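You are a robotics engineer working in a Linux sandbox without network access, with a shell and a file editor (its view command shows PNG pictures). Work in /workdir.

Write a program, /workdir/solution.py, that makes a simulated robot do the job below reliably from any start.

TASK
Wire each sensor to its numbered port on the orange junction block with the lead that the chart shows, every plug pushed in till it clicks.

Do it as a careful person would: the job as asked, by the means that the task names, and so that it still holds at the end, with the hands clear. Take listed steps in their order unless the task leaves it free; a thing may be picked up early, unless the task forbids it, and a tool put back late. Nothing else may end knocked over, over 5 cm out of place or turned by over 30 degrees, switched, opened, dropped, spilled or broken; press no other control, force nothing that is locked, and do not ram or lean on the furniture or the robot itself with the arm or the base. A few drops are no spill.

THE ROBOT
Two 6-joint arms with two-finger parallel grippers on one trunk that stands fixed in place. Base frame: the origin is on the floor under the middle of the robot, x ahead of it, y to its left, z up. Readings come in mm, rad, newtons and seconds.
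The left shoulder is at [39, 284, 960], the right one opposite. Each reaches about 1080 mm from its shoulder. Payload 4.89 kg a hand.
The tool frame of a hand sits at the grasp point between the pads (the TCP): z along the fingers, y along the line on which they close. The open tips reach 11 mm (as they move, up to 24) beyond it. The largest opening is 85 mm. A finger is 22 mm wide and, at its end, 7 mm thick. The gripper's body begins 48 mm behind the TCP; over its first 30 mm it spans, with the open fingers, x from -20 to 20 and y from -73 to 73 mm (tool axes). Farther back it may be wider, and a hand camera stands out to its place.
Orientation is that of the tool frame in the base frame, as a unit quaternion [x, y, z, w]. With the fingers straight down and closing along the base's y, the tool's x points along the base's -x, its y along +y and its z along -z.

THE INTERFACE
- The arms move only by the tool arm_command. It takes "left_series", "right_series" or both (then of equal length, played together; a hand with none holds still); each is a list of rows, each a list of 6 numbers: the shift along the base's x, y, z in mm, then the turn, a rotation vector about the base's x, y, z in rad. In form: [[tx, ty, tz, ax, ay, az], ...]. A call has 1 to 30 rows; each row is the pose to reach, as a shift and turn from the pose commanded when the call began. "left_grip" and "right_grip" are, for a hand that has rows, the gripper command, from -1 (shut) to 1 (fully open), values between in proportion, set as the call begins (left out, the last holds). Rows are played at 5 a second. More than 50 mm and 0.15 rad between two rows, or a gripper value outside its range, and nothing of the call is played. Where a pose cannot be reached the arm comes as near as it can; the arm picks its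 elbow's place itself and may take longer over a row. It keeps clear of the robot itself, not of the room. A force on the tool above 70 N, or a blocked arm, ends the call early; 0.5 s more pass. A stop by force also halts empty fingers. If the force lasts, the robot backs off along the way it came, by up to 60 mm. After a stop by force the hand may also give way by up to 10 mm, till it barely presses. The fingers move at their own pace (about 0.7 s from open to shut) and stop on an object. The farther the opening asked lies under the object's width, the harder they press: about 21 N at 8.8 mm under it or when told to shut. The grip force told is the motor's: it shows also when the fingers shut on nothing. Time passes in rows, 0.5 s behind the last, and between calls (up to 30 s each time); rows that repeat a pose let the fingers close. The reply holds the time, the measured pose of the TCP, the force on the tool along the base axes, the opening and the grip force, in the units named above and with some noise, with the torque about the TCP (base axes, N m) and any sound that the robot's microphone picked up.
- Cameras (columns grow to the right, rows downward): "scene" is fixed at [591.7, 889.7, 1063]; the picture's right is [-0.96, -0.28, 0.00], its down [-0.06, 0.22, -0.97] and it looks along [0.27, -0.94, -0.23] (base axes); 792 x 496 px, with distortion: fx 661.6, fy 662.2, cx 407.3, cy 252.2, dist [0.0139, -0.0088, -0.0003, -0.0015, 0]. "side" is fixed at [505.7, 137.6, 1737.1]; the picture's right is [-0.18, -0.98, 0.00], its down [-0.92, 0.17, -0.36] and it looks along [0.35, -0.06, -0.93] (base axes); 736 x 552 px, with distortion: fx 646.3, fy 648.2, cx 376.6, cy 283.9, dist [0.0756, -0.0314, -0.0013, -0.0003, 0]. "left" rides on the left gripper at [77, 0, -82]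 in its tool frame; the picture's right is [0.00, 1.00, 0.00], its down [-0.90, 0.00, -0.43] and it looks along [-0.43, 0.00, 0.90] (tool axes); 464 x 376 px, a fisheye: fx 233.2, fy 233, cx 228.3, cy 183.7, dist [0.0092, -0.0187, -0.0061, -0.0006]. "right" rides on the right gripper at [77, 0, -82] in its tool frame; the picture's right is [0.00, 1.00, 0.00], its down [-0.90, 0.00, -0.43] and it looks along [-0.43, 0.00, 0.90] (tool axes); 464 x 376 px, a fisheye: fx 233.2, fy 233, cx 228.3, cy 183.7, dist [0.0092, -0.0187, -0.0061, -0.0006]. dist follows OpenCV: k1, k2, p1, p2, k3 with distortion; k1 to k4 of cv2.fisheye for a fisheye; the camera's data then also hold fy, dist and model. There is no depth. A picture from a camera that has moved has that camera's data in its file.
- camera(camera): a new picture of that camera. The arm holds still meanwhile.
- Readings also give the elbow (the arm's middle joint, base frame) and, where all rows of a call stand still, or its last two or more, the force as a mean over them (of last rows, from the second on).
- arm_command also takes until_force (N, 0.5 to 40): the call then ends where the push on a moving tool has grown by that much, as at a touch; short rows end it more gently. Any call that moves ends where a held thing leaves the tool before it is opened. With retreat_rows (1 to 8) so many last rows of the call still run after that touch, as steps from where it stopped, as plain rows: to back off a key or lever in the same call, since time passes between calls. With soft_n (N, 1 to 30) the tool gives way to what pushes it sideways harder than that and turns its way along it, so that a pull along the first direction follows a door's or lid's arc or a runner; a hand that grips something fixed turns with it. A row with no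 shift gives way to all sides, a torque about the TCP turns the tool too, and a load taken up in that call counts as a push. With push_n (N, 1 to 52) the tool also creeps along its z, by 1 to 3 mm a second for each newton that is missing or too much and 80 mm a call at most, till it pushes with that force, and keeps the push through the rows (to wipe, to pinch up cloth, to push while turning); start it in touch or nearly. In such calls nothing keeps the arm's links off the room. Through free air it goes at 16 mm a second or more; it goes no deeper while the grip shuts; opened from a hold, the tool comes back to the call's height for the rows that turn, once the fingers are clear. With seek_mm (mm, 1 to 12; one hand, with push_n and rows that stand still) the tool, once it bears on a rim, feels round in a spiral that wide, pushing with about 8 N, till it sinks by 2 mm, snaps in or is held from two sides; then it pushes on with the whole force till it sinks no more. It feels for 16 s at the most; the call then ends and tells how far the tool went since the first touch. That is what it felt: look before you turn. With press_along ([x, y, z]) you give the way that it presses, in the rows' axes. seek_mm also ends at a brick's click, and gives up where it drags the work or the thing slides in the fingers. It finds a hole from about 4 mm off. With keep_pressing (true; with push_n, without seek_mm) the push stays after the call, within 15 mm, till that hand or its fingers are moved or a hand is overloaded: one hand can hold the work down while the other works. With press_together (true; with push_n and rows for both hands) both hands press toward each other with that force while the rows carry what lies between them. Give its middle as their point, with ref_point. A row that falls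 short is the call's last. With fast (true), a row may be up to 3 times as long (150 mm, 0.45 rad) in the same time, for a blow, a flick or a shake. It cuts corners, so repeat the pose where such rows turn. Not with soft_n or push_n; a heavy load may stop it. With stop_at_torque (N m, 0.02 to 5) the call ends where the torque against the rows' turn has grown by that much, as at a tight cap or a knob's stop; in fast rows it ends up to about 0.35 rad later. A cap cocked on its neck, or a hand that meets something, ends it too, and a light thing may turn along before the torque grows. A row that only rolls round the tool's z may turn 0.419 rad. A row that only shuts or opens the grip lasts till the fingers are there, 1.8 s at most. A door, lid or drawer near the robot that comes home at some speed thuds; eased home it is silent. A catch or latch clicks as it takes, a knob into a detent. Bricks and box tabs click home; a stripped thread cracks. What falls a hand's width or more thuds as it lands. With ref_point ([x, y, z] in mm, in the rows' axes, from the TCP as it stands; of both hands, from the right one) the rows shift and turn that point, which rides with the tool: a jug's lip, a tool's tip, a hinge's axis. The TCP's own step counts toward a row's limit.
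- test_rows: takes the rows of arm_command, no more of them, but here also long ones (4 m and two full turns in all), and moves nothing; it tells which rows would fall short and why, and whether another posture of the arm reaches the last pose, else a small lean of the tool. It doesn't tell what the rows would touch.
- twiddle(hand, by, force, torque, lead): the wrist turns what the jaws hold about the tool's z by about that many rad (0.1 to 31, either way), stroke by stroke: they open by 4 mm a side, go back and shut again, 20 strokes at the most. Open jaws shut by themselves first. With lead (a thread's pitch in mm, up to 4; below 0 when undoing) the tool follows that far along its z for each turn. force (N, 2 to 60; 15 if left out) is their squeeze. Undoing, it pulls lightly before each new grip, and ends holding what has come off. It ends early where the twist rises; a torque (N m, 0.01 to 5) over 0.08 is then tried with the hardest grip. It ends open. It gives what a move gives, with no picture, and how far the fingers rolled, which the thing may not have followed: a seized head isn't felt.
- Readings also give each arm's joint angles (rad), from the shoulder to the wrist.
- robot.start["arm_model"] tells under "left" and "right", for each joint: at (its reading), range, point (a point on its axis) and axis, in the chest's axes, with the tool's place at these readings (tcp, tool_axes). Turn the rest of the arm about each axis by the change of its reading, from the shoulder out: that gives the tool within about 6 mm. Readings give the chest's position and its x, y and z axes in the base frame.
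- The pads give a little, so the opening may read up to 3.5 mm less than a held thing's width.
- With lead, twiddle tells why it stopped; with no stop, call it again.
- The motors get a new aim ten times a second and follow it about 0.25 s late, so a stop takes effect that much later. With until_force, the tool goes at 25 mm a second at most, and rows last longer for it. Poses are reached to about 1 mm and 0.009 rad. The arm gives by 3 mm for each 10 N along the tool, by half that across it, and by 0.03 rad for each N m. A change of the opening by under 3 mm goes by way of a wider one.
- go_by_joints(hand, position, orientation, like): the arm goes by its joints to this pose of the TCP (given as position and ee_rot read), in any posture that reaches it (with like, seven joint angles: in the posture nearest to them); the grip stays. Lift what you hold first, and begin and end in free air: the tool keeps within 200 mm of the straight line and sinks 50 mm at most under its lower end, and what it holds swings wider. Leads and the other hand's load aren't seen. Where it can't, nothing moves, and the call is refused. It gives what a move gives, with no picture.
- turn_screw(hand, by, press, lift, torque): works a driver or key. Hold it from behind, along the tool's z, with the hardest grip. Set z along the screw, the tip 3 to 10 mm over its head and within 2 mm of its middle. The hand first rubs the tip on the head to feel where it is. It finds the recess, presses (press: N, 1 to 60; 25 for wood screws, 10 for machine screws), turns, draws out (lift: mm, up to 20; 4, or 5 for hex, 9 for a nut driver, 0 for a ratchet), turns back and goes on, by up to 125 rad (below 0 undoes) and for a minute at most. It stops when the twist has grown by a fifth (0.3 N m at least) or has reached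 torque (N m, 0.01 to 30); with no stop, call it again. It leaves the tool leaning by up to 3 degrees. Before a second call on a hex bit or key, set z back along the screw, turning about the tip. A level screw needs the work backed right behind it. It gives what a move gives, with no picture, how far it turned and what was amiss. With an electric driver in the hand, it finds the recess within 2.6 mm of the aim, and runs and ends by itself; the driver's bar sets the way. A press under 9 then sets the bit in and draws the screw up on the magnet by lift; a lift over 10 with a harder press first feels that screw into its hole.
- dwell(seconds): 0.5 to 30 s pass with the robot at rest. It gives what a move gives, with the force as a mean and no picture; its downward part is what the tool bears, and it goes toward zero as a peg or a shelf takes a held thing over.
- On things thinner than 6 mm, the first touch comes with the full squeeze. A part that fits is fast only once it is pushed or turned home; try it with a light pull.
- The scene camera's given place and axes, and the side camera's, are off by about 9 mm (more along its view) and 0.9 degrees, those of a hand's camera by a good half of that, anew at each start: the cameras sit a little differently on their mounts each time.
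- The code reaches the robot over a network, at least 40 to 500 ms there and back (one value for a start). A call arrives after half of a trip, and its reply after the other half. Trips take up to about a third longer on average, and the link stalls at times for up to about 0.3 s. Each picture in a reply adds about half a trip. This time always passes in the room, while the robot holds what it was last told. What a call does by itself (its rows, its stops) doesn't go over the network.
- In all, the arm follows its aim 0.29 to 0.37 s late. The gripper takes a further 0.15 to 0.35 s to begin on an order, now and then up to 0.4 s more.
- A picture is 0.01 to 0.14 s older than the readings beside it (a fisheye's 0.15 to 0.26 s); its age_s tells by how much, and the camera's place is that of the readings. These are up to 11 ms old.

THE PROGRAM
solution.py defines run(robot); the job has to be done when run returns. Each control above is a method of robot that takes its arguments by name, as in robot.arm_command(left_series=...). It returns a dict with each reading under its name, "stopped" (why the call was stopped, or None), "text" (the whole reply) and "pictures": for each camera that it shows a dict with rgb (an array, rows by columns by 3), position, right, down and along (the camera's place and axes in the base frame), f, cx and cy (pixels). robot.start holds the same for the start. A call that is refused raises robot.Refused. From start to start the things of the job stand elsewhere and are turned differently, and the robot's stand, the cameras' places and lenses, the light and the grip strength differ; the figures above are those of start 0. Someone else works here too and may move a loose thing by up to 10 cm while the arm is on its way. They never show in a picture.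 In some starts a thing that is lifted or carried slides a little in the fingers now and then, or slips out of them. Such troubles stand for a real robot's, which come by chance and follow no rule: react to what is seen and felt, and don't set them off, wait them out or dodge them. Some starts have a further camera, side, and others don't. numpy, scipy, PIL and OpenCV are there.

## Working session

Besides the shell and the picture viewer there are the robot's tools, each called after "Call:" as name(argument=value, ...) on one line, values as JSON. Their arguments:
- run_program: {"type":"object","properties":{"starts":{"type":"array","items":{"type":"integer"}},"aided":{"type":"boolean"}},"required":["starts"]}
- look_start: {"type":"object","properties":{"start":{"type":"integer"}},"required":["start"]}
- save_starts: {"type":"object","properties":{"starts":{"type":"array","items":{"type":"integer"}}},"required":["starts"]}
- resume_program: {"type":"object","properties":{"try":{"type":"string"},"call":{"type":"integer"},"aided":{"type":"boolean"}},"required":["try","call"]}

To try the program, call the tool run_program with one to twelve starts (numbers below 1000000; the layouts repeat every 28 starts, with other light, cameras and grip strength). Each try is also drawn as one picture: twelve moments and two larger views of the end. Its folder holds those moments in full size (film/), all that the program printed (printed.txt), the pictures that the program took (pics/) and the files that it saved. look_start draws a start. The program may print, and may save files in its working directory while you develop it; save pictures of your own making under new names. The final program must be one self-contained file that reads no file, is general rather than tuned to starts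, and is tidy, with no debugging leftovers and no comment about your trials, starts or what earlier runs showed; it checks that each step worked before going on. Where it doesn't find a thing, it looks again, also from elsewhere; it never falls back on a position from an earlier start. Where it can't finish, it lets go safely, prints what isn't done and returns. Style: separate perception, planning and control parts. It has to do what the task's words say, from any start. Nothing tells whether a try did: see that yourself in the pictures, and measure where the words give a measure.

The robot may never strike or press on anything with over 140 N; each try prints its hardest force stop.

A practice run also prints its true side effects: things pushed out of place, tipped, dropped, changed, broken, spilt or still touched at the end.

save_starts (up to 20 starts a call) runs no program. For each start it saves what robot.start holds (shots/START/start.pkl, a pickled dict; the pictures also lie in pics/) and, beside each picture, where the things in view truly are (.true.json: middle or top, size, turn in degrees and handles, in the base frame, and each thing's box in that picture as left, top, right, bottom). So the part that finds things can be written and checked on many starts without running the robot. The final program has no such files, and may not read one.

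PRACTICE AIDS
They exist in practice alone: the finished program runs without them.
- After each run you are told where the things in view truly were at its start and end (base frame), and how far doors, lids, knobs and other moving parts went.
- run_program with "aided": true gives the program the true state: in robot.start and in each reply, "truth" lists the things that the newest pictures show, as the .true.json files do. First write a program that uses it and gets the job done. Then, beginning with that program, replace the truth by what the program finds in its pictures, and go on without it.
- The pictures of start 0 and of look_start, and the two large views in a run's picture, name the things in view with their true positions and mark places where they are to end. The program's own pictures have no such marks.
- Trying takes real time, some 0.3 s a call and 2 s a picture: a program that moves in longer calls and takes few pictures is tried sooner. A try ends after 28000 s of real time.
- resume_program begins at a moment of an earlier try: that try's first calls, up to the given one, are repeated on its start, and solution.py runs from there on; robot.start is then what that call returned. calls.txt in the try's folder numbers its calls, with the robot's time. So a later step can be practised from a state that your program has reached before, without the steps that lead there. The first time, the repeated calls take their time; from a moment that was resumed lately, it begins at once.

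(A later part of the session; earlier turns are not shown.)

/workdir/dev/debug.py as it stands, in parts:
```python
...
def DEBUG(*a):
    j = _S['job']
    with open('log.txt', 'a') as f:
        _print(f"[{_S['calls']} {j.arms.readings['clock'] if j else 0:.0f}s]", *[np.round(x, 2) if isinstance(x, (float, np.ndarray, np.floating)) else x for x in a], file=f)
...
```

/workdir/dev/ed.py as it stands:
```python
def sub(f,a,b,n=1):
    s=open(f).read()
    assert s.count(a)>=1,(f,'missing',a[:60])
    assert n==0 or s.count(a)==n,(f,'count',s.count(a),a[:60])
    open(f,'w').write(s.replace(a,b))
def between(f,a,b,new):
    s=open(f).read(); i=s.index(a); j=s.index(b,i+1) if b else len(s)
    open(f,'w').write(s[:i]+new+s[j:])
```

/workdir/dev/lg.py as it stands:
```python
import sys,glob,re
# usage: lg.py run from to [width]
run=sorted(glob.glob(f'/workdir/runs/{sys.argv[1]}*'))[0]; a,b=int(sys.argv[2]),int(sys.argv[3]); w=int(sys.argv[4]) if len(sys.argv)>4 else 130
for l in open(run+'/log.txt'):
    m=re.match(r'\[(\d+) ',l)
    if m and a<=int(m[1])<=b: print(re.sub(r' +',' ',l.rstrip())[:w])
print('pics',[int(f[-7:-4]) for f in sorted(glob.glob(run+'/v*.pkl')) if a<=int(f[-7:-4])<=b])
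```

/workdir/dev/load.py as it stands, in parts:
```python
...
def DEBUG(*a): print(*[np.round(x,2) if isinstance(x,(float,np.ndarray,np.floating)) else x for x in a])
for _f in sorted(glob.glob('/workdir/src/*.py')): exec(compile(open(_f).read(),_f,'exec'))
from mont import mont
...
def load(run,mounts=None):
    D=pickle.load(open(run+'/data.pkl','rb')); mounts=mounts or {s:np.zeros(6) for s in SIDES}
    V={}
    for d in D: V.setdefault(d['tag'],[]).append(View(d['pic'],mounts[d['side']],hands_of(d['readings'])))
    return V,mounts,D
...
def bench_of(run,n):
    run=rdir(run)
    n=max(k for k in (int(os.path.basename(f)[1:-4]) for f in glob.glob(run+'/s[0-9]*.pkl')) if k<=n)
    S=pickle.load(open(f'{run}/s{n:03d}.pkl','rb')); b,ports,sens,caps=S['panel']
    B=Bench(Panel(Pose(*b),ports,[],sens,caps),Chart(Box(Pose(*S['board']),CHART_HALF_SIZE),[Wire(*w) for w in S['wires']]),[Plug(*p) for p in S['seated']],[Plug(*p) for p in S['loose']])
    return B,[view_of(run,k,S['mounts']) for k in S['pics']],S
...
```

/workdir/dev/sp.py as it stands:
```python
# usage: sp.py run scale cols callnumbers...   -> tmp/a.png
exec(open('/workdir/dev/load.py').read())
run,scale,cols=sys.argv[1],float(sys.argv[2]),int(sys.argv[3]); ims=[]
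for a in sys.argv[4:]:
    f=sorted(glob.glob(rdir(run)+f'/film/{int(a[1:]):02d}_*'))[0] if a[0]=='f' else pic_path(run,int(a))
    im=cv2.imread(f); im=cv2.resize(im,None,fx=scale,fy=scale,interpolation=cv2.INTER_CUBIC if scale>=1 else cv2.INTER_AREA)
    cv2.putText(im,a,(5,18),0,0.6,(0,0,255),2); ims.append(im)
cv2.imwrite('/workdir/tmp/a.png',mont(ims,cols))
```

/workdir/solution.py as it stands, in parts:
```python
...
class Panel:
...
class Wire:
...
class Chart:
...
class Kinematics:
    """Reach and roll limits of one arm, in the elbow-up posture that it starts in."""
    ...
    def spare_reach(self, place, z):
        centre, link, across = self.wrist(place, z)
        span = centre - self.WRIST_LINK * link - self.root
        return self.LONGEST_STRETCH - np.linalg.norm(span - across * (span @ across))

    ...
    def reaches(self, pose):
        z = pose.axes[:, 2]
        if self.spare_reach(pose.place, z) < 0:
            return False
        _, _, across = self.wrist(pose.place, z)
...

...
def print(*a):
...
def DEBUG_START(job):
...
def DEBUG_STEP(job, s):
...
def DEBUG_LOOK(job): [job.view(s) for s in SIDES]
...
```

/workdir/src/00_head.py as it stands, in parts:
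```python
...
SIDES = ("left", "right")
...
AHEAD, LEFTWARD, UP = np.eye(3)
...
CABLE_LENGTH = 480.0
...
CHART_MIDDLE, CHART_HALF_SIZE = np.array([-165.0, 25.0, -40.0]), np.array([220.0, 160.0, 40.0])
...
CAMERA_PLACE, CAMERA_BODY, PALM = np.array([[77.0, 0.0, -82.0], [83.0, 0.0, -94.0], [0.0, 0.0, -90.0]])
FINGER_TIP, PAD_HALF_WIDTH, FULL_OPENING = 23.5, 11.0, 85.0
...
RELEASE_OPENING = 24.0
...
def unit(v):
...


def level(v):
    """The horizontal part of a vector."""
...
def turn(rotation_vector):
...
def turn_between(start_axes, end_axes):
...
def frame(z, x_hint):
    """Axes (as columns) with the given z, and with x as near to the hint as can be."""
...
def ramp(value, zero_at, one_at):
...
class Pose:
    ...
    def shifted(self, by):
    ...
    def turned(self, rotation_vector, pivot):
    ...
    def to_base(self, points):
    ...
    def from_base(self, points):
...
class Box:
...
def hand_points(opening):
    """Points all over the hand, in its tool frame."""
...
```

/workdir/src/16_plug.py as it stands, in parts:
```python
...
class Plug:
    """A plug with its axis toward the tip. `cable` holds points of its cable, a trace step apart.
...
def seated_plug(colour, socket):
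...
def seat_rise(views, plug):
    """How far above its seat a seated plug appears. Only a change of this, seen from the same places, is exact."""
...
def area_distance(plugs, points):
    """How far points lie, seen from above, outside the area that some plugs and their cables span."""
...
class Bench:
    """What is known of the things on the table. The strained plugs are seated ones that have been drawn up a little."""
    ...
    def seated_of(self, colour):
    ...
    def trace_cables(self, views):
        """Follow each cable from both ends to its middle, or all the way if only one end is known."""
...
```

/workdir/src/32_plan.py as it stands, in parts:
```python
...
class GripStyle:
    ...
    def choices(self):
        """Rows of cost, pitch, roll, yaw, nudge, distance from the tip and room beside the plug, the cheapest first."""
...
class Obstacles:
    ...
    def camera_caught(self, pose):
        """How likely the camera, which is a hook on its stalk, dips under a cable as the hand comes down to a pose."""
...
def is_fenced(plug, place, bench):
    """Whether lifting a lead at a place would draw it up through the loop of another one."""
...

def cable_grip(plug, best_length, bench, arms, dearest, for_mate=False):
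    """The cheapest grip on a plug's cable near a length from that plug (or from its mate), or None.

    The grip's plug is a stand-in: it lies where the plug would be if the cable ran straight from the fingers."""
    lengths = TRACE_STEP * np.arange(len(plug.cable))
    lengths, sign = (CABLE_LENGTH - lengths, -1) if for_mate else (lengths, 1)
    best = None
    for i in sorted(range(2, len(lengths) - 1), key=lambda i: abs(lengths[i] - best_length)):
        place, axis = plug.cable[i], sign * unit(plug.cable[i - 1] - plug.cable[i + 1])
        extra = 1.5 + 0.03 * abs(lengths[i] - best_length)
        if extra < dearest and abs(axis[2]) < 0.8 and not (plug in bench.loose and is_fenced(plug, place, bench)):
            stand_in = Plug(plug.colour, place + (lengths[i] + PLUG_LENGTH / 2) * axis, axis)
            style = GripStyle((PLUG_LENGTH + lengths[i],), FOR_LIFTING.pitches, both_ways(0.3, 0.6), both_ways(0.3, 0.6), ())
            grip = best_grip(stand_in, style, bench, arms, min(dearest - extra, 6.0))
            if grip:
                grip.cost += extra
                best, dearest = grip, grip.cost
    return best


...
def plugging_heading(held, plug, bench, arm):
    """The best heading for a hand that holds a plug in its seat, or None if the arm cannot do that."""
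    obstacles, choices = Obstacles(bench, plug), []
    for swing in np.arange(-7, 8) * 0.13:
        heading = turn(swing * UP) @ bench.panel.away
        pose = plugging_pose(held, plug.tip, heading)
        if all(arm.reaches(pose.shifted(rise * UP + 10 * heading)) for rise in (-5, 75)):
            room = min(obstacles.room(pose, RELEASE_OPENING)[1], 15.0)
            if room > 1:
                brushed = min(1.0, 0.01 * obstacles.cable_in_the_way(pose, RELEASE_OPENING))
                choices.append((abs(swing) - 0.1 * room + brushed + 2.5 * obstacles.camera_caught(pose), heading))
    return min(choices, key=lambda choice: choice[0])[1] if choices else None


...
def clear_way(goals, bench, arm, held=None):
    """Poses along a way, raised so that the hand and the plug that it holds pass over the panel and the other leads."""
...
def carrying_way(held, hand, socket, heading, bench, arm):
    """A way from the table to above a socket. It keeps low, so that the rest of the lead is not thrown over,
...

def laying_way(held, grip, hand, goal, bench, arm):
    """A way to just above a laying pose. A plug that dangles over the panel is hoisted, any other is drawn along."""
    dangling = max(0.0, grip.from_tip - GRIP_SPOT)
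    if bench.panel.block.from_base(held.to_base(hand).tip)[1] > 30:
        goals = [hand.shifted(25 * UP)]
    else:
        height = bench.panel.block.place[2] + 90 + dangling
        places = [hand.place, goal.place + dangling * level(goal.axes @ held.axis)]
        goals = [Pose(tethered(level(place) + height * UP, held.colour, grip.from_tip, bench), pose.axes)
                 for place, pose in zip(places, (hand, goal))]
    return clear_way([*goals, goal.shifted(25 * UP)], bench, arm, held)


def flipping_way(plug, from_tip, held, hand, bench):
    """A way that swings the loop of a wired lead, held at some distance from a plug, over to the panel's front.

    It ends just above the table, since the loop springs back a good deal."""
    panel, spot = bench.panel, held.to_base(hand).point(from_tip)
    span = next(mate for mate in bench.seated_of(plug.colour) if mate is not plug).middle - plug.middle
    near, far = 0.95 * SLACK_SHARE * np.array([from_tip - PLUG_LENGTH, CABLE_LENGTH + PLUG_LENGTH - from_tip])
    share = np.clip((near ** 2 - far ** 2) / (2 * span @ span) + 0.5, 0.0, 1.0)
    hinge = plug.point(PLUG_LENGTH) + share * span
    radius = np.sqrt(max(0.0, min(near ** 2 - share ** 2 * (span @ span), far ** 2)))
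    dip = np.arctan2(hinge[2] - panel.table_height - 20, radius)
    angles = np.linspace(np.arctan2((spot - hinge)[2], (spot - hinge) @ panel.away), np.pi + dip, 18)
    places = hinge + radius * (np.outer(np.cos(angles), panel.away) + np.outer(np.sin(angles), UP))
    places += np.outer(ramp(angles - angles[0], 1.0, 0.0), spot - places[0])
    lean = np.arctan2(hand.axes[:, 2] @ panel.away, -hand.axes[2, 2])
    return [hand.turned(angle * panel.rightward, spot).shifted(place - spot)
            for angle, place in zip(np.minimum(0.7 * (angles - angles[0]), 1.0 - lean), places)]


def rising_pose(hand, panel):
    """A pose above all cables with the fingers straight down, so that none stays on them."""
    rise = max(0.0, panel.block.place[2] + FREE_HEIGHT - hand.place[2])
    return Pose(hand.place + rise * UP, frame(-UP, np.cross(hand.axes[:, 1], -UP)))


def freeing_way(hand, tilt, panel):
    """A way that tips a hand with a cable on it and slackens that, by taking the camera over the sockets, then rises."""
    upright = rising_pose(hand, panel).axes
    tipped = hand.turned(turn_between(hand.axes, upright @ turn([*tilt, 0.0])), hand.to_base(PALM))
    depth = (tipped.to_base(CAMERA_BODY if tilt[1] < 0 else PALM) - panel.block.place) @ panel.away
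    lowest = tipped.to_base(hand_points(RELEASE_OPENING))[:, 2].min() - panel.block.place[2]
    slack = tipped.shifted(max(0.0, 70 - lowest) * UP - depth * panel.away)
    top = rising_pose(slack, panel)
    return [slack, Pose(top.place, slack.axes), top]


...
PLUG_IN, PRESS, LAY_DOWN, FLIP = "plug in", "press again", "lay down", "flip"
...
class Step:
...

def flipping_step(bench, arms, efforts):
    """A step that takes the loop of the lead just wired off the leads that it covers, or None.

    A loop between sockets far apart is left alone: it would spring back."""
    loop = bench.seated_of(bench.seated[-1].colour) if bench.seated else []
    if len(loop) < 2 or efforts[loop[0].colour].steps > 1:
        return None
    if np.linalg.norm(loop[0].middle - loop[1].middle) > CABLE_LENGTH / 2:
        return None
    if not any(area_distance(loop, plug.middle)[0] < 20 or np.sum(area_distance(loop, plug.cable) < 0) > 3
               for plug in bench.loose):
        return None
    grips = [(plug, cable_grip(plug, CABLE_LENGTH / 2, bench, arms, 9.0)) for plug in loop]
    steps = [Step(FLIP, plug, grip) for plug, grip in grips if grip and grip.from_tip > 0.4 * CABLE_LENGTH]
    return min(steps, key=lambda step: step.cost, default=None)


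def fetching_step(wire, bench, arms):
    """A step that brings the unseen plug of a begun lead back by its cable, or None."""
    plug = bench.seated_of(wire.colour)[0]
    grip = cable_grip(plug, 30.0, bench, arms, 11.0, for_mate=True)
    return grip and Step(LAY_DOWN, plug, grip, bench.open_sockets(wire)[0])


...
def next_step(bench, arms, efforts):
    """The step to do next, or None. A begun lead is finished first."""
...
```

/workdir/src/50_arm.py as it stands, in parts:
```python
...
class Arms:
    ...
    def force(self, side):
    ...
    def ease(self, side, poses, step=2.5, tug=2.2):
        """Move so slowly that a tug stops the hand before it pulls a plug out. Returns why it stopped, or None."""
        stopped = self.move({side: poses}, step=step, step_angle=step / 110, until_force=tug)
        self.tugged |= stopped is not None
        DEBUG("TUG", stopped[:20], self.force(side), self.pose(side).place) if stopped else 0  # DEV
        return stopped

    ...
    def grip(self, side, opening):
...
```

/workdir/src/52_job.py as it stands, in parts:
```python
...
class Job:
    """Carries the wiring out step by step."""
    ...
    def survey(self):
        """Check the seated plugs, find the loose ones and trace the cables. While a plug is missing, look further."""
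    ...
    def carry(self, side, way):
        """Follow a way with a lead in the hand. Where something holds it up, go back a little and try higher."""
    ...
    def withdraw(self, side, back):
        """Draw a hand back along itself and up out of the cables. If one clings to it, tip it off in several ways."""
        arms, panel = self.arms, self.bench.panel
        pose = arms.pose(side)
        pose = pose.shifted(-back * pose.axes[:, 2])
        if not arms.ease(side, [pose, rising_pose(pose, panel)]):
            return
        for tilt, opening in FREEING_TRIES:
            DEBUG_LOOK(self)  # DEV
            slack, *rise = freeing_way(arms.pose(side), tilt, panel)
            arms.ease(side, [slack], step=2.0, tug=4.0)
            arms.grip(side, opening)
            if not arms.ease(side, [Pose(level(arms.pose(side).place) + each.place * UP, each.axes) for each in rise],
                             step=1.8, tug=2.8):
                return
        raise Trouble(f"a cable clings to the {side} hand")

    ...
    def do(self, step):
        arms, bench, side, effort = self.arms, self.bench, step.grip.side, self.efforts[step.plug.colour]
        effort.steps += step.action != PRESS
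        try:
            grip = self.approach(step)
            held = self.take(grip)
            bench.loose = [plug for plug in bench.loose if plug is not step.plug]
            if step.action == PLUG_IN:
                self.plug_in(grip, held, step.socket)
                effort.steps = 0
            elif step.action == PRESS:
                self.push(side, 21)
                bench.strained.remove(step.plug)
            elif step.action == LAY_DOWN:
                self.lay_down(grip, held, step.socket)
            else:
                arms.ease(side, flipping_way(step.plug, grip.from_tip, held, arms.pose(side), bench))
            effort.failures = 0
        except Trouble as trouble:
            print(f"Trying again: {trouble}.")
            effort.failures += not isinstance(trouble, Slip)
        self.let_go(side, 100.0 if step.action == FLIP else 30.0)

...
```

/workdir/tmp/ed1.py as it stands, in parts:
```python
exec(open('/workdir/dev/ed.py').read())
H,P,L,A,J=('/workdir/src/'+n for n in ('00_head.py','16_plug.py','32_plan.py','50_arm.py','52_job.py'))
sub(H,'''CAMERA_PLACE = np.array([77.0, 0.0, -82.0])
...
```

```bash
cd /workdir && cat > tmp/ed2.py <<'E'
exec(open('/workdir/dev/ed.py').read())
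H,P,L,A,J=('/workdir/src/'+n for n in ('00_head.py','16_plug.py','32_plan.py','50_arm.py','52_job.py'))
sub(L,'def freeing_way','''def leaving_way(hand, back, bench):
    """A way back along the fingers and up. If the camera has dipped into the loop of a wired lead, the hand
    rights itself about its fingertips instead, which takes the camera out through the middle of that loop."""
    camera = hand.to_base(CAMERA_BODY)
    if hand.axes[2, 0] < -0.4 and any(area_distance(loop, camera)[0] < 20 for loop in bench.loops):
        righting = turn_between(hand.axes, rising_pose(hand, bench.panel).axes)
        pivot = hand.to_base(FINGER_TIP * UP) - 8 * UP
        way = [hand.turned(share * righting, pivot).shifted(10 * share * UP) for share in (0.33, 0.67, 1.0)]
    else:
        way = [hand.shifted(-back * hand.axes[:, 2])]
    return [*way, rising_pose(way[-1], bench.panel)]


def freeing_way''')
sub(J,'''        """Draw a hand back along itself and up out of the cables. If one clings to it, tip it off in several ways."""
        arms, panel = self.arms, self.bench.panel
        pose = arms.pose(side)
        pose = pose.shifted(-back * pose.axes[:, 2])
        if not arms.ease(side, [pose, rising_pose(pose, panel)]):
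''','''        """Draw a hand up out of the cables. If one clings to it, tip it off in several ways."""
        arms, panel = self.arms, self.bench.panel
        if not arms.ease(side, leaving_way(arms.pose(side), back, self.bench)):
''')
sub(L,'def laying_way','''def drawing_way(held, grip, hand, bench, arm):
    """A way that draws a plug backward by its cable, out from under what lies on it."""
    backward = -min(grip.from_tip, 110.0) * unit(level(hand.axes @ held.axis))
    return clear_way([hand.shifted(10 * UP), hand.shifted(10 * UP + backward)], bench, arm, held)


def laying_way''')
sub(J,'''            elif step.action == LAY_DOWN:
''','''            elif step.action == LAY_DOWN:
                if step.plug not in bench.seated and is_fenced(step.plug, step.plug.middle, bench):
                    self.carry(side, drawing_way(held, grip, arms.pose(side), bench, arms.kinematics[side]))
''')
sub(L,'''        if all(arm.reaches(pose.shifted(rise * UP + 10 * heading)) for rise in (-5, 75)):
''','''        low, high, higher = (arm.reaches(pose.shifted(rise * UP + 10 * heading)) for rise in (-5, 75, 140))
        if low and high:
''')
sub(L,'''                choices.append((abs(swing) - 0.1 * room + brushed + 2.5 * obstacles.camera_caught(pose), heading))''',
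'''                choices.append((abs(swing) - 0.1 * room + brushed + 1.5 * obstacles.camera_caught(pose) - higher, heading))''')
E
python3 tmp/ed2.py
cat > dev/mk.py <<'E'
# usage: mk.py RUN n 'code' : builds a solution.py that restores the bench of survey n and runs the code (for resume_program)
exec(open('/workdir/dev/load.py').read())
import base64
run,n,code=sys.argv[1],int(sys.argv[2]),sys.argv[3]
B,V,S=bench_of(run,n); B.trace_cables(V)
S['cables']=[p.cable for p in B.plugs]; S['rises']=[seat_rise(V,p) for p in B.seated]
open('/workdir/tmp/extra.py','w').write(f'''

def run(robot):
    import base64
    S = pickle.loads(base64.b64decode({base64.b64encode(pickle.dumps(S))!r})); b, ports, sens, caps = S['panel']
    job = Job(robot); DEBUG_START(job); arms = job.arms; job.mounts = S['mounts']
    B = job.bench = Bench(Panel(Pose(*b), ports, [], sens, caps), Chart(Box(Pose(*S['board']), CHART_HALF_SIZE), [Wire(*w) for w in S['wires']]), [Plug(*p) for p in S['seated']], [Plug(*p) for p in S['loose']])
    for p, c in zip(B.plugs, S['cables']): p.cable = c
    for p, c in zip(B.seated, S['rises']): p.rise = c
    def seat(colour, x): B.seated.append(seated_plug(colour, min(B.panel.sockets, key=lambda s: abs(B.panel.block.from_base(s)[0] - x))))
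    def steps(k):
        for _ in range(k):
            job.survey(); s = next_step(B, arms.kinematics, job.efforts)
            if s is None: return
            DEBUG_STEP(job, s); job.do(s)
    {code}
    DEBUG_LOOK(job)
''')
os.system('sh /workdir/dev/build.sh tmp/extra.py')
E
python3 - <<'E'
exec(open('/workdir/dev/load.py').read())
st=pickle.load(open('/workdir/shots/0/start.pkl','rb')); K={s:Kinematics(s,st) for s in SIDES}
B,V,S=bench_of('012_start9',175); B.trace_cables(V); s=next_step(B,K,defaultdict(Effort)); g=s.grip; arm=K[g.side]; B.loose.remove(s.plug)
way=carrying_way(g.held,g.way[-1],s.socket,plugging_heading(g.held,seated_plug('black',s.socket),B,arm),B,arm)
print([(i,round(arm.spare_reach(p.place,p.axes[:,2]),1)) for i,p in enumerate(way) if not arm.reaches(p)],len(way))
E
python3 dev/mk.py 012_start2 201 "seat('black',175); job.let_go('left'); steps(1)"
```

```text
[(29, np.float64(-1.0))] 37
```

Call:
resume_program(try="012_start2", call=236, aided=true)

```text
start 2: the program ran to its end; ended at 985 s after 60 calls; force stops 0; side effects: none; picture: runs/013_start2/film.png
truly, at the start (base frame, mm): yellow lead middle [909.0, 123.0, 743.0]; yellow plug middle [908.0, -22.0, 747.0], turned -148.0 degrees; yellow plug middle [944.0, 4.0, 747.0], turned -146.0 degrees; green lead middle [852.0, -381.0, 743.0]; green plug middle [834.0, -237.0, 747.0], turned 175.0 degrees; green plug middle [879.0, -238.0, 747.0], turned 175.0 degrees; black lead middle [831.0, 328.0, 743.0]; black plug middle [844.0, 183.0, 747.0], turned -168.0 degrees; black plug middle [887.0, 194.0, 747.0], turned -170.0 degrees; blue lead middle [851.0, -121.0, 743.0]; blue plug middle [815.0, 15.0, 747.0], turned -173.0 degrees; blue plug middle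 [860.0, 22.0, 747.0], turned -173.0 degrees; purple lead middle [953.0, -243.0, 743.0]; purple plug middle [905.0, -106.0, 747.0], turned -171.0 degrees; purple plug middle [949.0, -98.0, 747.0], turned -172.0 degrees
truly, at the end (base frame, mm): yellow lead middle [918.0, 122.0, 743.0]; yellow plug middle [914.0, -11.0, 747.0], turned -136.0 degrees; yellow plug middle [944.0, 3.0, 747.0], turned -146.0 degrees; green lead middle [855.0, -380.0, 743.0]; green plug middle [834.0, -237.0, 747.0], turned 177.0 degrees; green plug middle [907.0, -240.0, 747.0], turned 164.0 degrees; black lead middle [845.0, -106.0, 784.0]; black plug middle [812.0, 87.0, 747.0], turned 16.0 degrees; black plug middle [750.0, -195.0, 797.0], turned -180.0 degrees; blue lead middle [668.0, -193.0, 877.0]; blue plug middle [750.0, -260.0, 797.0], turned -1.0 degrees; blue plug middle [750.0, -120.0, 797.0], turned -89.0 degrees; purple lead middle [953.0, -243.0, 743.0]; purple plug middle [905.0, -106.0, 747.0], turned -170.0 degrees; purple plug middle [949.0, -98.0, 747.0], turned -172.0 degrees; wiring chart middle [1096.0, -141.0, 873.0], turned -92.0 degrees
```

```bash
cd /workdir; python3 dev/lg.py 013_start2 0 100 200; python3 dev/mk.py 012_start2 201 "seat('black',175); globals()['leaving_way']=lambda h,b,B:[rising_pose(h,B.panel)]; job.withdraw('left',0); B.strained=B.seated[:2]; steps(2)"
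```

```text
[5 784s] TUG stopped in row 14 (l [-0.1 -0.2 0.5] [ 746.5 -188.6 835.9]
[39 902s] survey 8 pur(86,155,0;100)0.67 pur(78,199,0;101)0.67 bla(-107,62,0;106)0.60 gre(217,84,0;89)0.68 gre(219,157,0;76)0.65 yel(-10,163,0;-43)0.62 yel(-24,194,0;-54)0.61
[39 902s] STEP right bla(175,0,50;-180)0.00 PRESS AGAIN cost 0.0 at 33 open 24 pitch 45 yaw 0 roll 0
[44 931s] grip cost 0.0 at 33 open 24 pitch 45 yaw 0 roll 0
[45 933s] landed [0.31 0.26 0.17] [ 0.6 0.2 -0.7]
[46 936s] landed [0.06 0.76 0.82] [0. 0.5 0.3]
[47 938s] gap 14.2 28.5 [ 0.12 -0.52 0.3 ]
pics [6, 7, 29, 30, 32, 33, 35, 36, 38, 39, 59, 60]
```

Call:
resume_program(try="012_start2", call=240, aided=true)

```text
start 2: the program ran to its end; ended at 1087 s after 95 calls; force stops 0; side effects: none; picture: runs/014_start2/film.png
truly, at the start (base frame, mm): yellow lead middle [909.0, 123.0, 743.0]; yellow plug middle [908.0, -22.0, 747.0], turned -148.0 degrees; yellow plug middle [944.0, 4.0, 747.0], turned -146.0 degrees; green lead middle [852.0, -381.0, 743.0]; green plug middle [834.0, -237.0, 747.0], turned 175.0 degrees; green plug middle [879.0, -238.0, 747.0], turned 175.0 degrees; black lead middle [831.0, 328.0, 743.0]; black plug middle [844.0, 183.0, 747.0], turned -168.0 degrees; black plug middle [887.0, 194.0, 747.0], turned -170.0 degrees; blue lead middle [851.0, -121.0, 743.0]; blue plug middle [815.0, 15.0, 747.0], turned -173.0 degrees; blue plug middle [860.0, 22.0, 747.0], turned -173.0 degrees; purple lead middle [953.0, -243.0, 743.0]; purple plug middle [905.0, -106.0, 747.0], turned -171.0 degrees; purple plug middle [949.0, -98.0, 747.0], turned -172.0 degrees
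truly, at the end (base frame, mm): yellow lead middle [918.0, 122.0, 743.0]; yellow plug middle [914.0, -11.0, 747.0], turned -136.0 degrees; yellow plug middle [944.0, 3.0, 747.0], turned -146.0 degrees; green lead middle [855.0, -380.0, 743.0]; green plug middle [834.0, -237.0, 747.0], turned 177.0 degrees; green plug middle [907.0, -240.0, 747.0], turned 164.0 degrees; black lead middle [838.0, -97.0, 784.0]; black plug middle [812.0, 100.0, 747.0], turned 7.0 degrees; black plug middle [750.0, -195.0, 796.0], turned -180.0 degrees; blue lead middle [683.0, -202.0, 808.0]; blue plug middle [750.0, -260.0, 797.0], turned -1.0 degrees; blue plug middle [751.0, -121.0, 798.0], turned -88.0 degrees; purple lead middle [953.0, -243.0, 743.0]; purple plug middle [905.0, -106.0, 747.0], turned -169.0 degrees; purple plug middle [949.0, -98.0, 747.0], turned -172.0 degrees; wiring chart middle [1096.0, -141.0, 873.0], turned -92.0 degrees
```

```bash
cd /workdir; python3 dev/lg.py 014_start2 0 100 150; python3 dev/sp.py 013_start2 1.5 2 6 7
```

```text
[1 780s] TUG stopped in row 6 (le [ 1.6 0.4 -2. ] [ 710.6 -194.3 868.8]
[34 890s] survey 8 pur(78,199,0;100)0.66 pur(86,155,0;100)0.64 bla(-120,62,0;96)0.61 gre(217,84,0;89)0.68 gre(219,157,0;76)0.63 yel(-10,163,0;-43)0.63
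[34 890s] STEP right blu(240,0,50;-180)0.00 PRESS AGAIN cost 0.0 at 33 open 24 pitch 45 yaw 0 roll 0
[39 918s] grip cost 0.0 at 33 open 24 pitch 45 yaw 0 roll 0
[40 920s] landed [ 0.69 -0.08 0.33] [-0.4 0.9 0. ]
[41 923s] landed [-1.54 -0.09 0.38] [0.6 0.8 0.4]
[42 925s] gap 15.6 28.6 [ 0.18 -0.63 0.55]
[63 982s] survey 8 pur(78,199,0;101)0.65 pur(86,155,0;100)0.64 bla(-120,62,0;96)0.60 gre(217,84,0;89)0.69 gre(220,158,0;76)0.64 yel(-10,164,0;-43)0.62
[63 982s] STEP right blu(100,0,50;-180)0.00 PRESS AGAIN cost 0.0 at 33 open 24 pitch 45 yaw 0 roll 0
[68 1010s] grip cost 0.0 at 33 open 24 pitch 45 yaw 0 roll 0
[69 1013s] landed [ 0.43 -0.01 -0.31] [-0.3 0.5 1.5]
[70 1016s] landed [ 0.04 0.55 -1.26] [-0.1 -0.1 0.7]
[71 1018s] gap 15.4 28.6 [0.07 0.22 0.14]
[75 1030s] TUG stopped in row 17 (r [ 0. -0.2 -1.4] [ 735.3 -116.5 841.4]
[78 1034s] TUG stopped in row 12 (r [-1.9 0.5 -3. ] [ 753.8 -116. 844.8]
[80 1038s] TUG stopped in row 5 (ri [-0.4 1.2 -2.5] [ 753.4 -116.2 849.6]
pics [2, 3, 24, 25, 27, 28, 30, 31, 33, 34, 53, 54, 56, 57, 59, 60, 62, 63, 76, 77, 81, 82, 94, 95]
```

View /workdir/tmp/a.png

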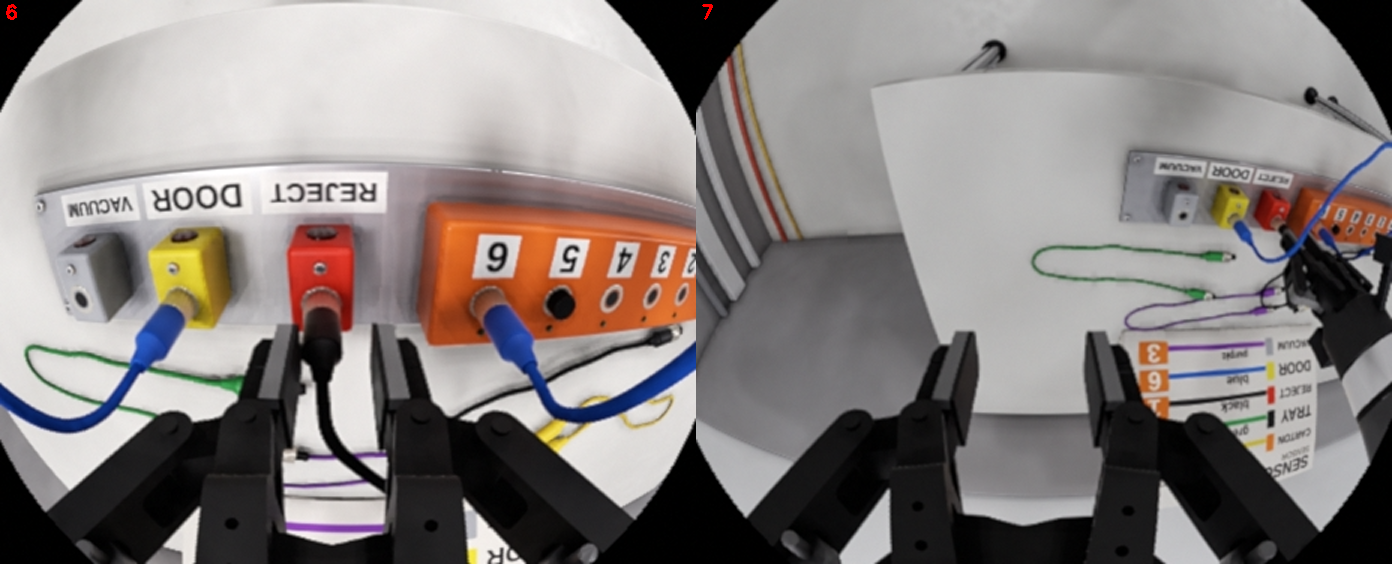

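```bash
cd /workdir && cat > tmp/ed3.py <<'E'
exec(open('/workdir/dev/ed.py').read())
H,P,L,A,J=('/workdir/src/'+n for n in ('00_head.py','16_plug.py','32_plan.py','50_arm.py','52_job.py'))
between(L,'def leaving_way','def freeing_way','''def leaving_way(hand, back, bench):
    """A way back along the fingers and up. If the camera has dipped into the loop of another lead, the hand first
    rights itself about its fingertips, which takes the camera out through the middle of that loop."""
    camera, pivot = hand.to_base(CAMERA_BODY), hand.to_base(FINGER_TIP * UP) - 8 * UP
    loops = [loop for loop in bench.loops if all(np.linalg.norm(level(plug.middle - pivot)) > 20 for plug in loop)]
    if hand.axes[2, 0] < -0.4 and any(area_distance(loop, camera)[0] < 20 for loop in loops):
        righting = turn_between(hand.axes, rising_pose(hand, bench.panel).axes)
        way = [hand.turned(share * righting, pivot).shifted(10 * share * UP) for share in (0.33, 0.67, 1.0)]
        way.append(way[-1].shifted(back * way[-1].axes[:, 0]))
    else:
        way = [hand.shifted(-back * hand.axes[:, 2])]
    return [*way, rising_pose(way[-1], bench.panel)]


''')
sub(A,'''DEBUG("TUG", stopped[:20], self.force(side), self.pose(side).place)''','''DEBUG("TUG", stopped[:20], self.force(side), self.pose(side).place, "|", self.readings["text"][:400].replace("\\n", " "))''')
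E
python3 tmp/ed3.py; python3 dev/mk.py 012_start2 201 "seat('black',175); play=arms.play; arms.play=lambda *a,**k:(lambda r:(DEBUG(arms.pose('left').place,arms.force('left'),a[0]['left'][-1].place),r)[1])(play(*a,**k)); job.let_go('left')"
```

```text
(no output)
```

Call:
resume_program(try="012_start2", call=236, aided=true)

```text
start 2: the program ran to its end; ended at 872 s after 27 calls; force stops 0; side effects: none; picture: runs/015_start2/film.png
truly, at the start (base frame, mm): yellow lead middle [909.0, 123.0, 743.0]; yellow plug middle [908.0, -22.0, 747.0], turned -148.0 degrees; yellow plug middle [944.0, 4.0, 747.0], turned -146.0 degrees; green lead middle [852.0, -381.0, 743.0]; green plug middle [834.0, -237.0, 747.0], turned 175.0 degrees; green plug middle [879.0, -238.0, 747.0], turned 175.0 degrees; black lead middle [831.0, 328.0, 743.0]; black plug middle [844.0, 183.0, 747.0], turned -168.0 degrees; black plug middle [887.0, 194.0, 747.0], turned -170.0 degrees; blue lead middle [851.0, -121.0, 743.0]; blue plug middle [815.0, 15.0, 747.0], turned -173.0 degrees; blue plug middle [860.0, 22.0, 747.0], turned -173.0 degrees; purple lead middle [953.0, -243.0, 743.0]; purple plug middle [905.0, -106.0, 747.0], turned -171.0 degrees; purple plug middle [949.0, -98.0, 747.0], turned -172.0 degrees
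truly, at the end (base frame, mm): yellow lead middle [918.0, 122.0, 743.0]; yellow plug middle [914.0, -11.0, 747.0], turned -136.0 degrees; yellow plug middle [944.0, 3.0, 747.0], turned -146.0 degrees; green lead middle [855.0, -380.0, 743.0]; green plug middle [834.0, -237.0, 747.0], turned 177.0 degrees; green plug middle [907.0, -240.0, 747.0], turned 164.0 degrees; black lead middle [845.0, -107.0, 784.0]; black plug middle [812.0, 84.0, 747.0], turned 17.0 degrees; black plug middle [750.0, -195.0, 797.0], turned -180.0 degrees; blue lead middle [670.0, -194.0, 883.0]; blue plug middle [750.0, -260.0, 797.0], turned -1.0 degrees; blue plug middle [750.0, -120.0, 797.0], turned -89.0 degrees; purple lead middle [953.0, -243.0, 743.0]; purple plug middle [905.0, -106.0, 747.0], turned -169.0 degrees; purple plug middle [949.0, -98.0, 747.0], turned -172.0 degrees
```

```bash
cd /workdir; python3 dev/lg.py 015_start2 0 100 500
```

```text
[1 767s] [ 731.2 -195.1 820.7] [-0.9 1.1 7.1] [ 731. -195.1 825.34]
[2 770s] [ 731.1 -195.1 820.6] [-0.07 -0.13 -0.11] [ 731.2 -195.1 820.7]
[3 775s] [ 743.5 -195.8 826.3] [-0.5 0.1 0.5] [ 743.05 -195.24 830.73]
[4 780s] [ 749.6 -194.4 833.7] [-0.7 -0.4 -0.5] [ 750.23 -195.34 834.14]
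[5 784s] [ 746.9 -189.3 835.3] [ 0.1 -0.2 0.2] [ 730.31 -192.03 835.48]
[5 784s] TUG stopped in row 13 (l [ 0.1 -0.2 0.2] [ 746.9 -189.3 835.3] | clock: 783.8 left_position: [746.9, -189.3, 835.3] left_ee_rot: [-0.001, 1.0, -0.004, 0.012] left_wrist_force: [0.1, -0.2, 0.2] left_torque: [-0.01, -0.03, 0.01] left_finger_gap: 24.5 left_gripper_force: 0.0 left_joint angles: [0.581, 1.311, 0.0, 0.246, 1.581, 1.578, 0.583] left_elbow: [400.0, 187.8, 1070.1] right_position: [657.9, -481.8, 1025.5] right_ee_rot: [0.0, 0.988, 0.0, 0.152] right_wrist
[8 790s] [ 784.8 -189.6 847.1] [-0.5 0.5 -0.7] [ 784.9 -189.13 847.13]
[9 795s] [ 822.8 -187.8 858.6] [ 0.4 0.1 -0.8] [ 822.9 -188.96 858.96]
[10 800s] [ 861.2 -188.7 871.1] [0.3 0.6 0. ] [ 860.9 -188.78 870.78]
[11 803s] [ 873.4 -189.2 875.8] [-0.5 0. -1. ] [ 874.2 -188.72 874.92]
[12 804s] [ 873.4 -189.2 875.8] [-0.13 -0.19 -0.01] [ 873.4 -189.2 875.8]
[13 810s] [ 873.8 -190.1 905.4] [ 0.1 -1. -0.4] [ 873.4 -189.2 905.94]
[14 815s] [ 873.5 -188.4 936.5] [0.8 1. 0.3] [ 873.4 -189.2 936.08]
[15 820s] [ 873.9 -189.5 965.5] [-1.1 0.8 0.7] [ 873.4 -189.2 966.22]
[16 825s] [ 872.8 -189.2 996.9] [ 0.1 -0.1 -0.5] [ 873.4 -189.2 996.37]
[17 830s] [ 870.7 -186.5 1025.9] [0.1 0.8 1.1] [ 869.78 -185.75 1026.51]
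[18 835s] [ 864.7 -180.3 1056. ] [ 0.4 -0.5 -0.3] [ 864.71 -180.92 1056.65]
[19 840s] [ 857.9 -175. 1087.4] [ 0.1 -0.2 -0.4] [ 858.92 -175.41 1086.79]
[20 845s] [ 847.1 -164.5 1096.4] [-0.4 1.2 0.1] [ 847. -164.36 1095.83]
[21 850s] [ 828.1 -147.7 1095.3] [ 0.4 -0.7 -0.8] [ 827.94 -148.05 1095.83]
[22 855s] [ 804.3 -130.8 1096.2] [ 0.6 0. -0.5] [ 804.19 -129.53 1095.83]
[23 860s] [ 776.4 -109.3 1094.7] [-0.7 -0.4 -0.6] [ 776.35 -109.72 1095.83]
[24 866s] [ 747.6 -91.3 1096.1] [0.3 0.2 0.2] [ 748.39 -91.73 1095.83]
[25 870s] [ 723.6 -77.2 1095.6] [0.2 0.2 0.3] [ 722.91 -76.52 1095.83]
pics [6, 7, 26, 27]
```

```bash
cd /workdir && cat > tmp/ed4.py <<'E'
exec(open('/workdir/dev/ed.py').read())
H,P,L,A,J=('/workdir/src/'+n for n in ('00_head.py','16_plug.py','32_plan.py','50_arm.py','52_job.py'))
between(L,'def leaving_way','def freeing_way','')
sub(J,'''        if not arms.ease(side, leaving_way(arms.pose(side), back, self.bench)):
''','''        pose = arms.pose(side).shifted(-back * arms.pose(side).axes[:, 2])
        if not arms.ease(side, [pose, rising_pose(pose, panel)]):
''')
sub(J,'Draw a hand up out of the cables.','Draw a hand back along itself and up out of the cables.')
sub(A,''', "|", self.readings["text"][:400].replace("\\n", " "))''',')')
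sub(L,'+ 0.5, 0.0, 1.0)\n    hinge','+ 0.5, -0.15, 1.15)\n    hinge')
between(L,'def flipping_step','def fetching_step','''def flipping_step(bench, arms, efforts):
    """A step that takes the loop of the lead just wired off the leads that it covers, or None.

    The loop is taken nearer to its outer plug, so that it ends askew and leaves the sockets between its plugs clear.
    A loop between sockets far apart is left alone: it would spring back."""
    loop = bench.seated_of(bench.seated[-1].colour) if bench.seated else []
    if len(loop) < 2 or efforts[loop[0].colour].steps > 1:
        return None
    inner, outer = sorted(loop, key=lambda plug: np.linalg.norm(plug.middle - bench.panel.block.place))
    span = np.linalg.norm(outer.middle - inner.middle)
    if span > CABLE_LENGTH / 2 or not any(
            area_distance(loop, plug.middle)[0] < 20 or np.sum(area_distance(loop, plug.cable) < 0) > 3 for plug in bench.loose):
        return None
    grips = [(plug, cable_grip(plug, CABLE_LENGTH / 2 + share * span, bench, arms, 9.0))
             for plug, share in ((outer, -0.3), (inner, 0.3))]
    return next((Step(FLIP, plug, grip) for plug, grip in grips if grip and grip.from_tip > 0.4 * CABLE_LENGTH), None)


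''')
sub(L,'def cable_grip(plug, best_length, bench, arms, dearest, for_mate=False):','def cable_grip(plug, best_length, bench, arms, dearest, cost_per_mm=0.03, for_mate=False):')
sub(L,'extra = 1.5 + 0.03 * abs','extra = 1.5 + cost_per_mm * abs')
sub(L,'share * span, bench, arms, 9.0))','share * span, bench, arms, 10.0, cost_per_mm=0.07))')
E
python3 tmp/ed4.py; python3 tmp/t6.py 012_start0:136 012_start2:161 012_start3:158 012_start5:135 012_start6:141 012_start7:138 012_start8:147 012_start9:135 012_start8:190 | grep -v "^0"; STOP=7 python3 dev/fake.py 012_start0:136 012_start8:190 012_start2:201
```

```text
   flip right blue [190. 169.  84.] cost 2.4 at 255 open 26 pitch 126 yaw 0 way 1 0.1 0.0 unreach 0
   flip right blue [219. 161.  51.] cost 2.0 at 255 open 26 pitch 106 yaw 0 way 1 1.7 0.0 unreach 0
   plug in left black [-209.  121.  -33.] cost 0.0 at 33 open 26 pitch 45 yaw 0 way 1 0.2 0.2 unreach 0
   flip right blue [185. 166.  55.] cost 2.4 at 255 open 26 pitch 126 yaw 0 way 1 1.1 0.0 unreach 0
   flip right blue [181. 157.  91.] cost 2.3 at 247 open 26 pitch 106 yaw 0 way 1 0.8 0.0 unreach 0
   flip right blue [194. 168.  57.] cost 2.4 at 255 open 26 pitch 126 yaw 0 way 1 0.9 0.0 unreach 0
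   flip right blue [199. 164.  10.] cost 3.0 at 255 open 26 pitch 126 yaw 0 way 1 0.8 0.0 unreach 0
   flip right blue [212. 168.  59.] cost 2.4 at 255 open 26 pitch 126 yaw 0 way 1 1.1 0.0 unreach 0
   lay down left black [-206.  159.  -32.] cost 2.6 at 71 open 26 pitch 89 yaw 0 way 1 0.4 0.0 unreach 0
[12 13s] STEP right blu(240,-0,50;-180)0.00 FLIP  cost 2.4 at 255 open 26 pitch 126 yaw 0 roll -0
[22 42s] TUG touch [-0.7 -0.1  0.1] [ 863.65 -164.81  966.53]
[28 66s] done 012_start0:136 9.26
[40 13s] STEP left bla(-164,148,1;-100)0.49 LAY DOWN 175 cost 2.6 at 71 open 26 pitch 89 yaw 0 roll -17
[50 43s] TUG touch [-0.1 -0.5 -0.1] [964.95 198.66 801.44]
[57 63s] TUG touch [-0.1 -0.5 -0.1] [947.96 189.77 814.34]
[73 125s] TUG touch [-0.1 -0.5 -0.1] [ 756.16  251.67 1095.05]
[79 137s] done 012_start8:190 9.9
[91 12s] STEP left bla(-216,137,0;-76)0.64 PLUG IN 175 cost 1.9 at 33 open 20 pitch 45 yaw 0 roll -0 NUDGE
[95 24s] close 0.89 bla(-216,137,0;-76)0.71 err [0.6 0.9 0.8] tilt 90/90 ang 2
[97 26s] close 0.88 bla(-216,137,0;-76)0.76 err [0.5 0.9 0.8] tilt 90/90 ang 2
[103 39s] TUG touch [-0.1 -0.5 -0.1] [878.4  193.38 816.91]
[110 70s] TUG touch [-0.1 -0.5 -0.1] [906.09 -25.44 885.19]
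[117 100s] TUG touch [-0.1 -0.5 -0.1] [ 730.86 -195.45  984.33]
[124 131s] TUG touch [-0.1 -0.5 -0.1] [828.89 104.78 802.04]
[128 144s] PRINT Trying again: the left hand was held up.
[131 155s] TUG touch [-0.1 -0.5 -0.1] [823.11 132.28 854.47]
[140 185s] TUG touch [-0.1 -0.5 -0.1] [705.4  241.98 910.84]
[149 213s] TUG touch [-0.1 -0.5 -0.1] [750.45 181.61 991.49]
[158 239s] TUG touch [-0.1 -0.5 -0.1] [ 821.17  208.71 1095.83]
[180 327s] done 012_start2:201 11.42
Trying again: the left hand was held up.
```

View /workdir/tmp/a.png

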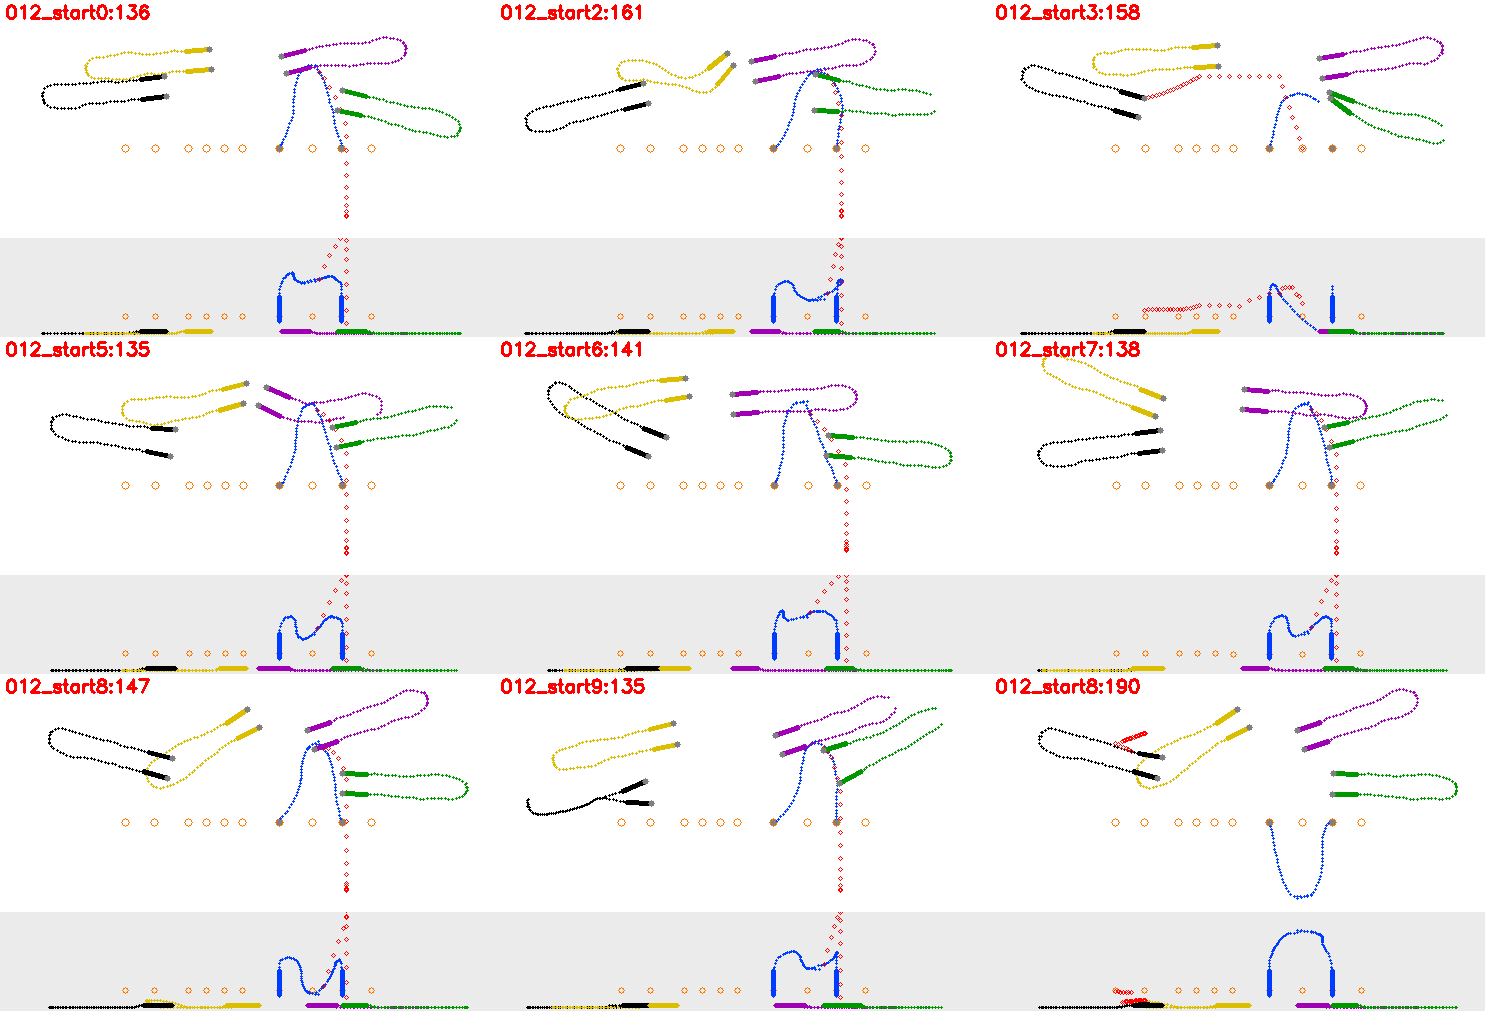

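```bash
cd /workdir && cat > tmp/ed5.py <<'E'
exec(open('/workdir/dev/ed.py').read())
H,P,L,A,J=('/workdir/src/'+n for n in ('00_head.py','16_plug.py','32_plan.py','50_arm.py','52_job.py'))
between(L,'    lean = np.arctan2(hand.axes[:, 2] @ panel.away','def rising_pose','''    crosswise = np.copysign(1.0, hand.axes[:, 0] @ panel.rightward) * panel.rightward
    leaning = turn_between(hand.axes, frame(turn(panel.rightward) @ -UP, crosswise))
    way = [hand.turned(share * leaning, spot).shifted(place - spot)
           for share, place in zip(ramp(angles - angles[0], 0.0, 1.6), places)]
    return [pose.shifted(max(0.0, panel.table_height + 4 - lowest_point(pose)) * UP) for pose in way]


def lowest_point(hand):
    return hand.to_base(hand_points(RELEASE_OPENING))[:, 2].min()


''')
sub(L,'''    lowest = tipped.to_base(hand_points(RELEASE_OPENING))[:, 2].min() - panel.block.place[2]
    slack = tipped.shifted(max(0.0, 70 - lowest) * UP''','''    slack = tipped.shifted(max(0.0, panel.block.place[2] + 70 - lowest_point(tipped)) * UP''')
E
python3 tmp/ed5.py; python3 tmp/t6.py 012_start0:136 012_start2:161 012_start6:141 012_start8:147 | grep -v "^0"; python3 - <<'E'
exec(open('/workdir/dev/load.py').read())
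st=pickle.load(open('/workdir/shots/0/start.pkl','rb')); K={s:Kinematics(s,st) for s in SIDES}
B,V,S=bench_of('012_start0',136); B.trace_cables(V); s=next_step(B,K,defaultdict(Effort)); g=s.grip
w=flipping_way(s.plug,g.from_tip,g.held,g.way[-1],B); print(w[0],w[-1],sep='\n')
E
sh dev/build.sh
```

```text
   flip right blue [190. 169.  84.] cost 2.4 at 255 open 26 pitch 126 yaw 0 way 1 0.1 0.0 unreach 0
   flip right blue [219. 161.  51.] cost 2.0 at 255 open 26 pitch 106 yaw 0 way 1 2.3 0.0 unreach 0
   flip right blue [181. 157.  91.] cost 2.3 at 247 open 26 pitch 106 yaw 0 way 1 1.0 0.0 unreach 0
   flip right blue [199. 164.  10.] cost 3.0 at 255 open 26 pitch 126 yaw 0 way 1 1.0 0.0 unreach 0
Pose(place=array([ 961.69, -115.18,  877.94]), axes=array([[-0.75, -0.49,  0.44],
       [-0.43,  0.87,  0.25],
       [-0.51,  0.  , -0.86]]))
Pose(place=array([ 646.4 , -169.49,  774.29]), axes=array([[-0.  , -0.54,  0.84],
       [-1.  ,  0.  , -0.  ],
       [ 0.  , -0.84, -0.54]]))
```

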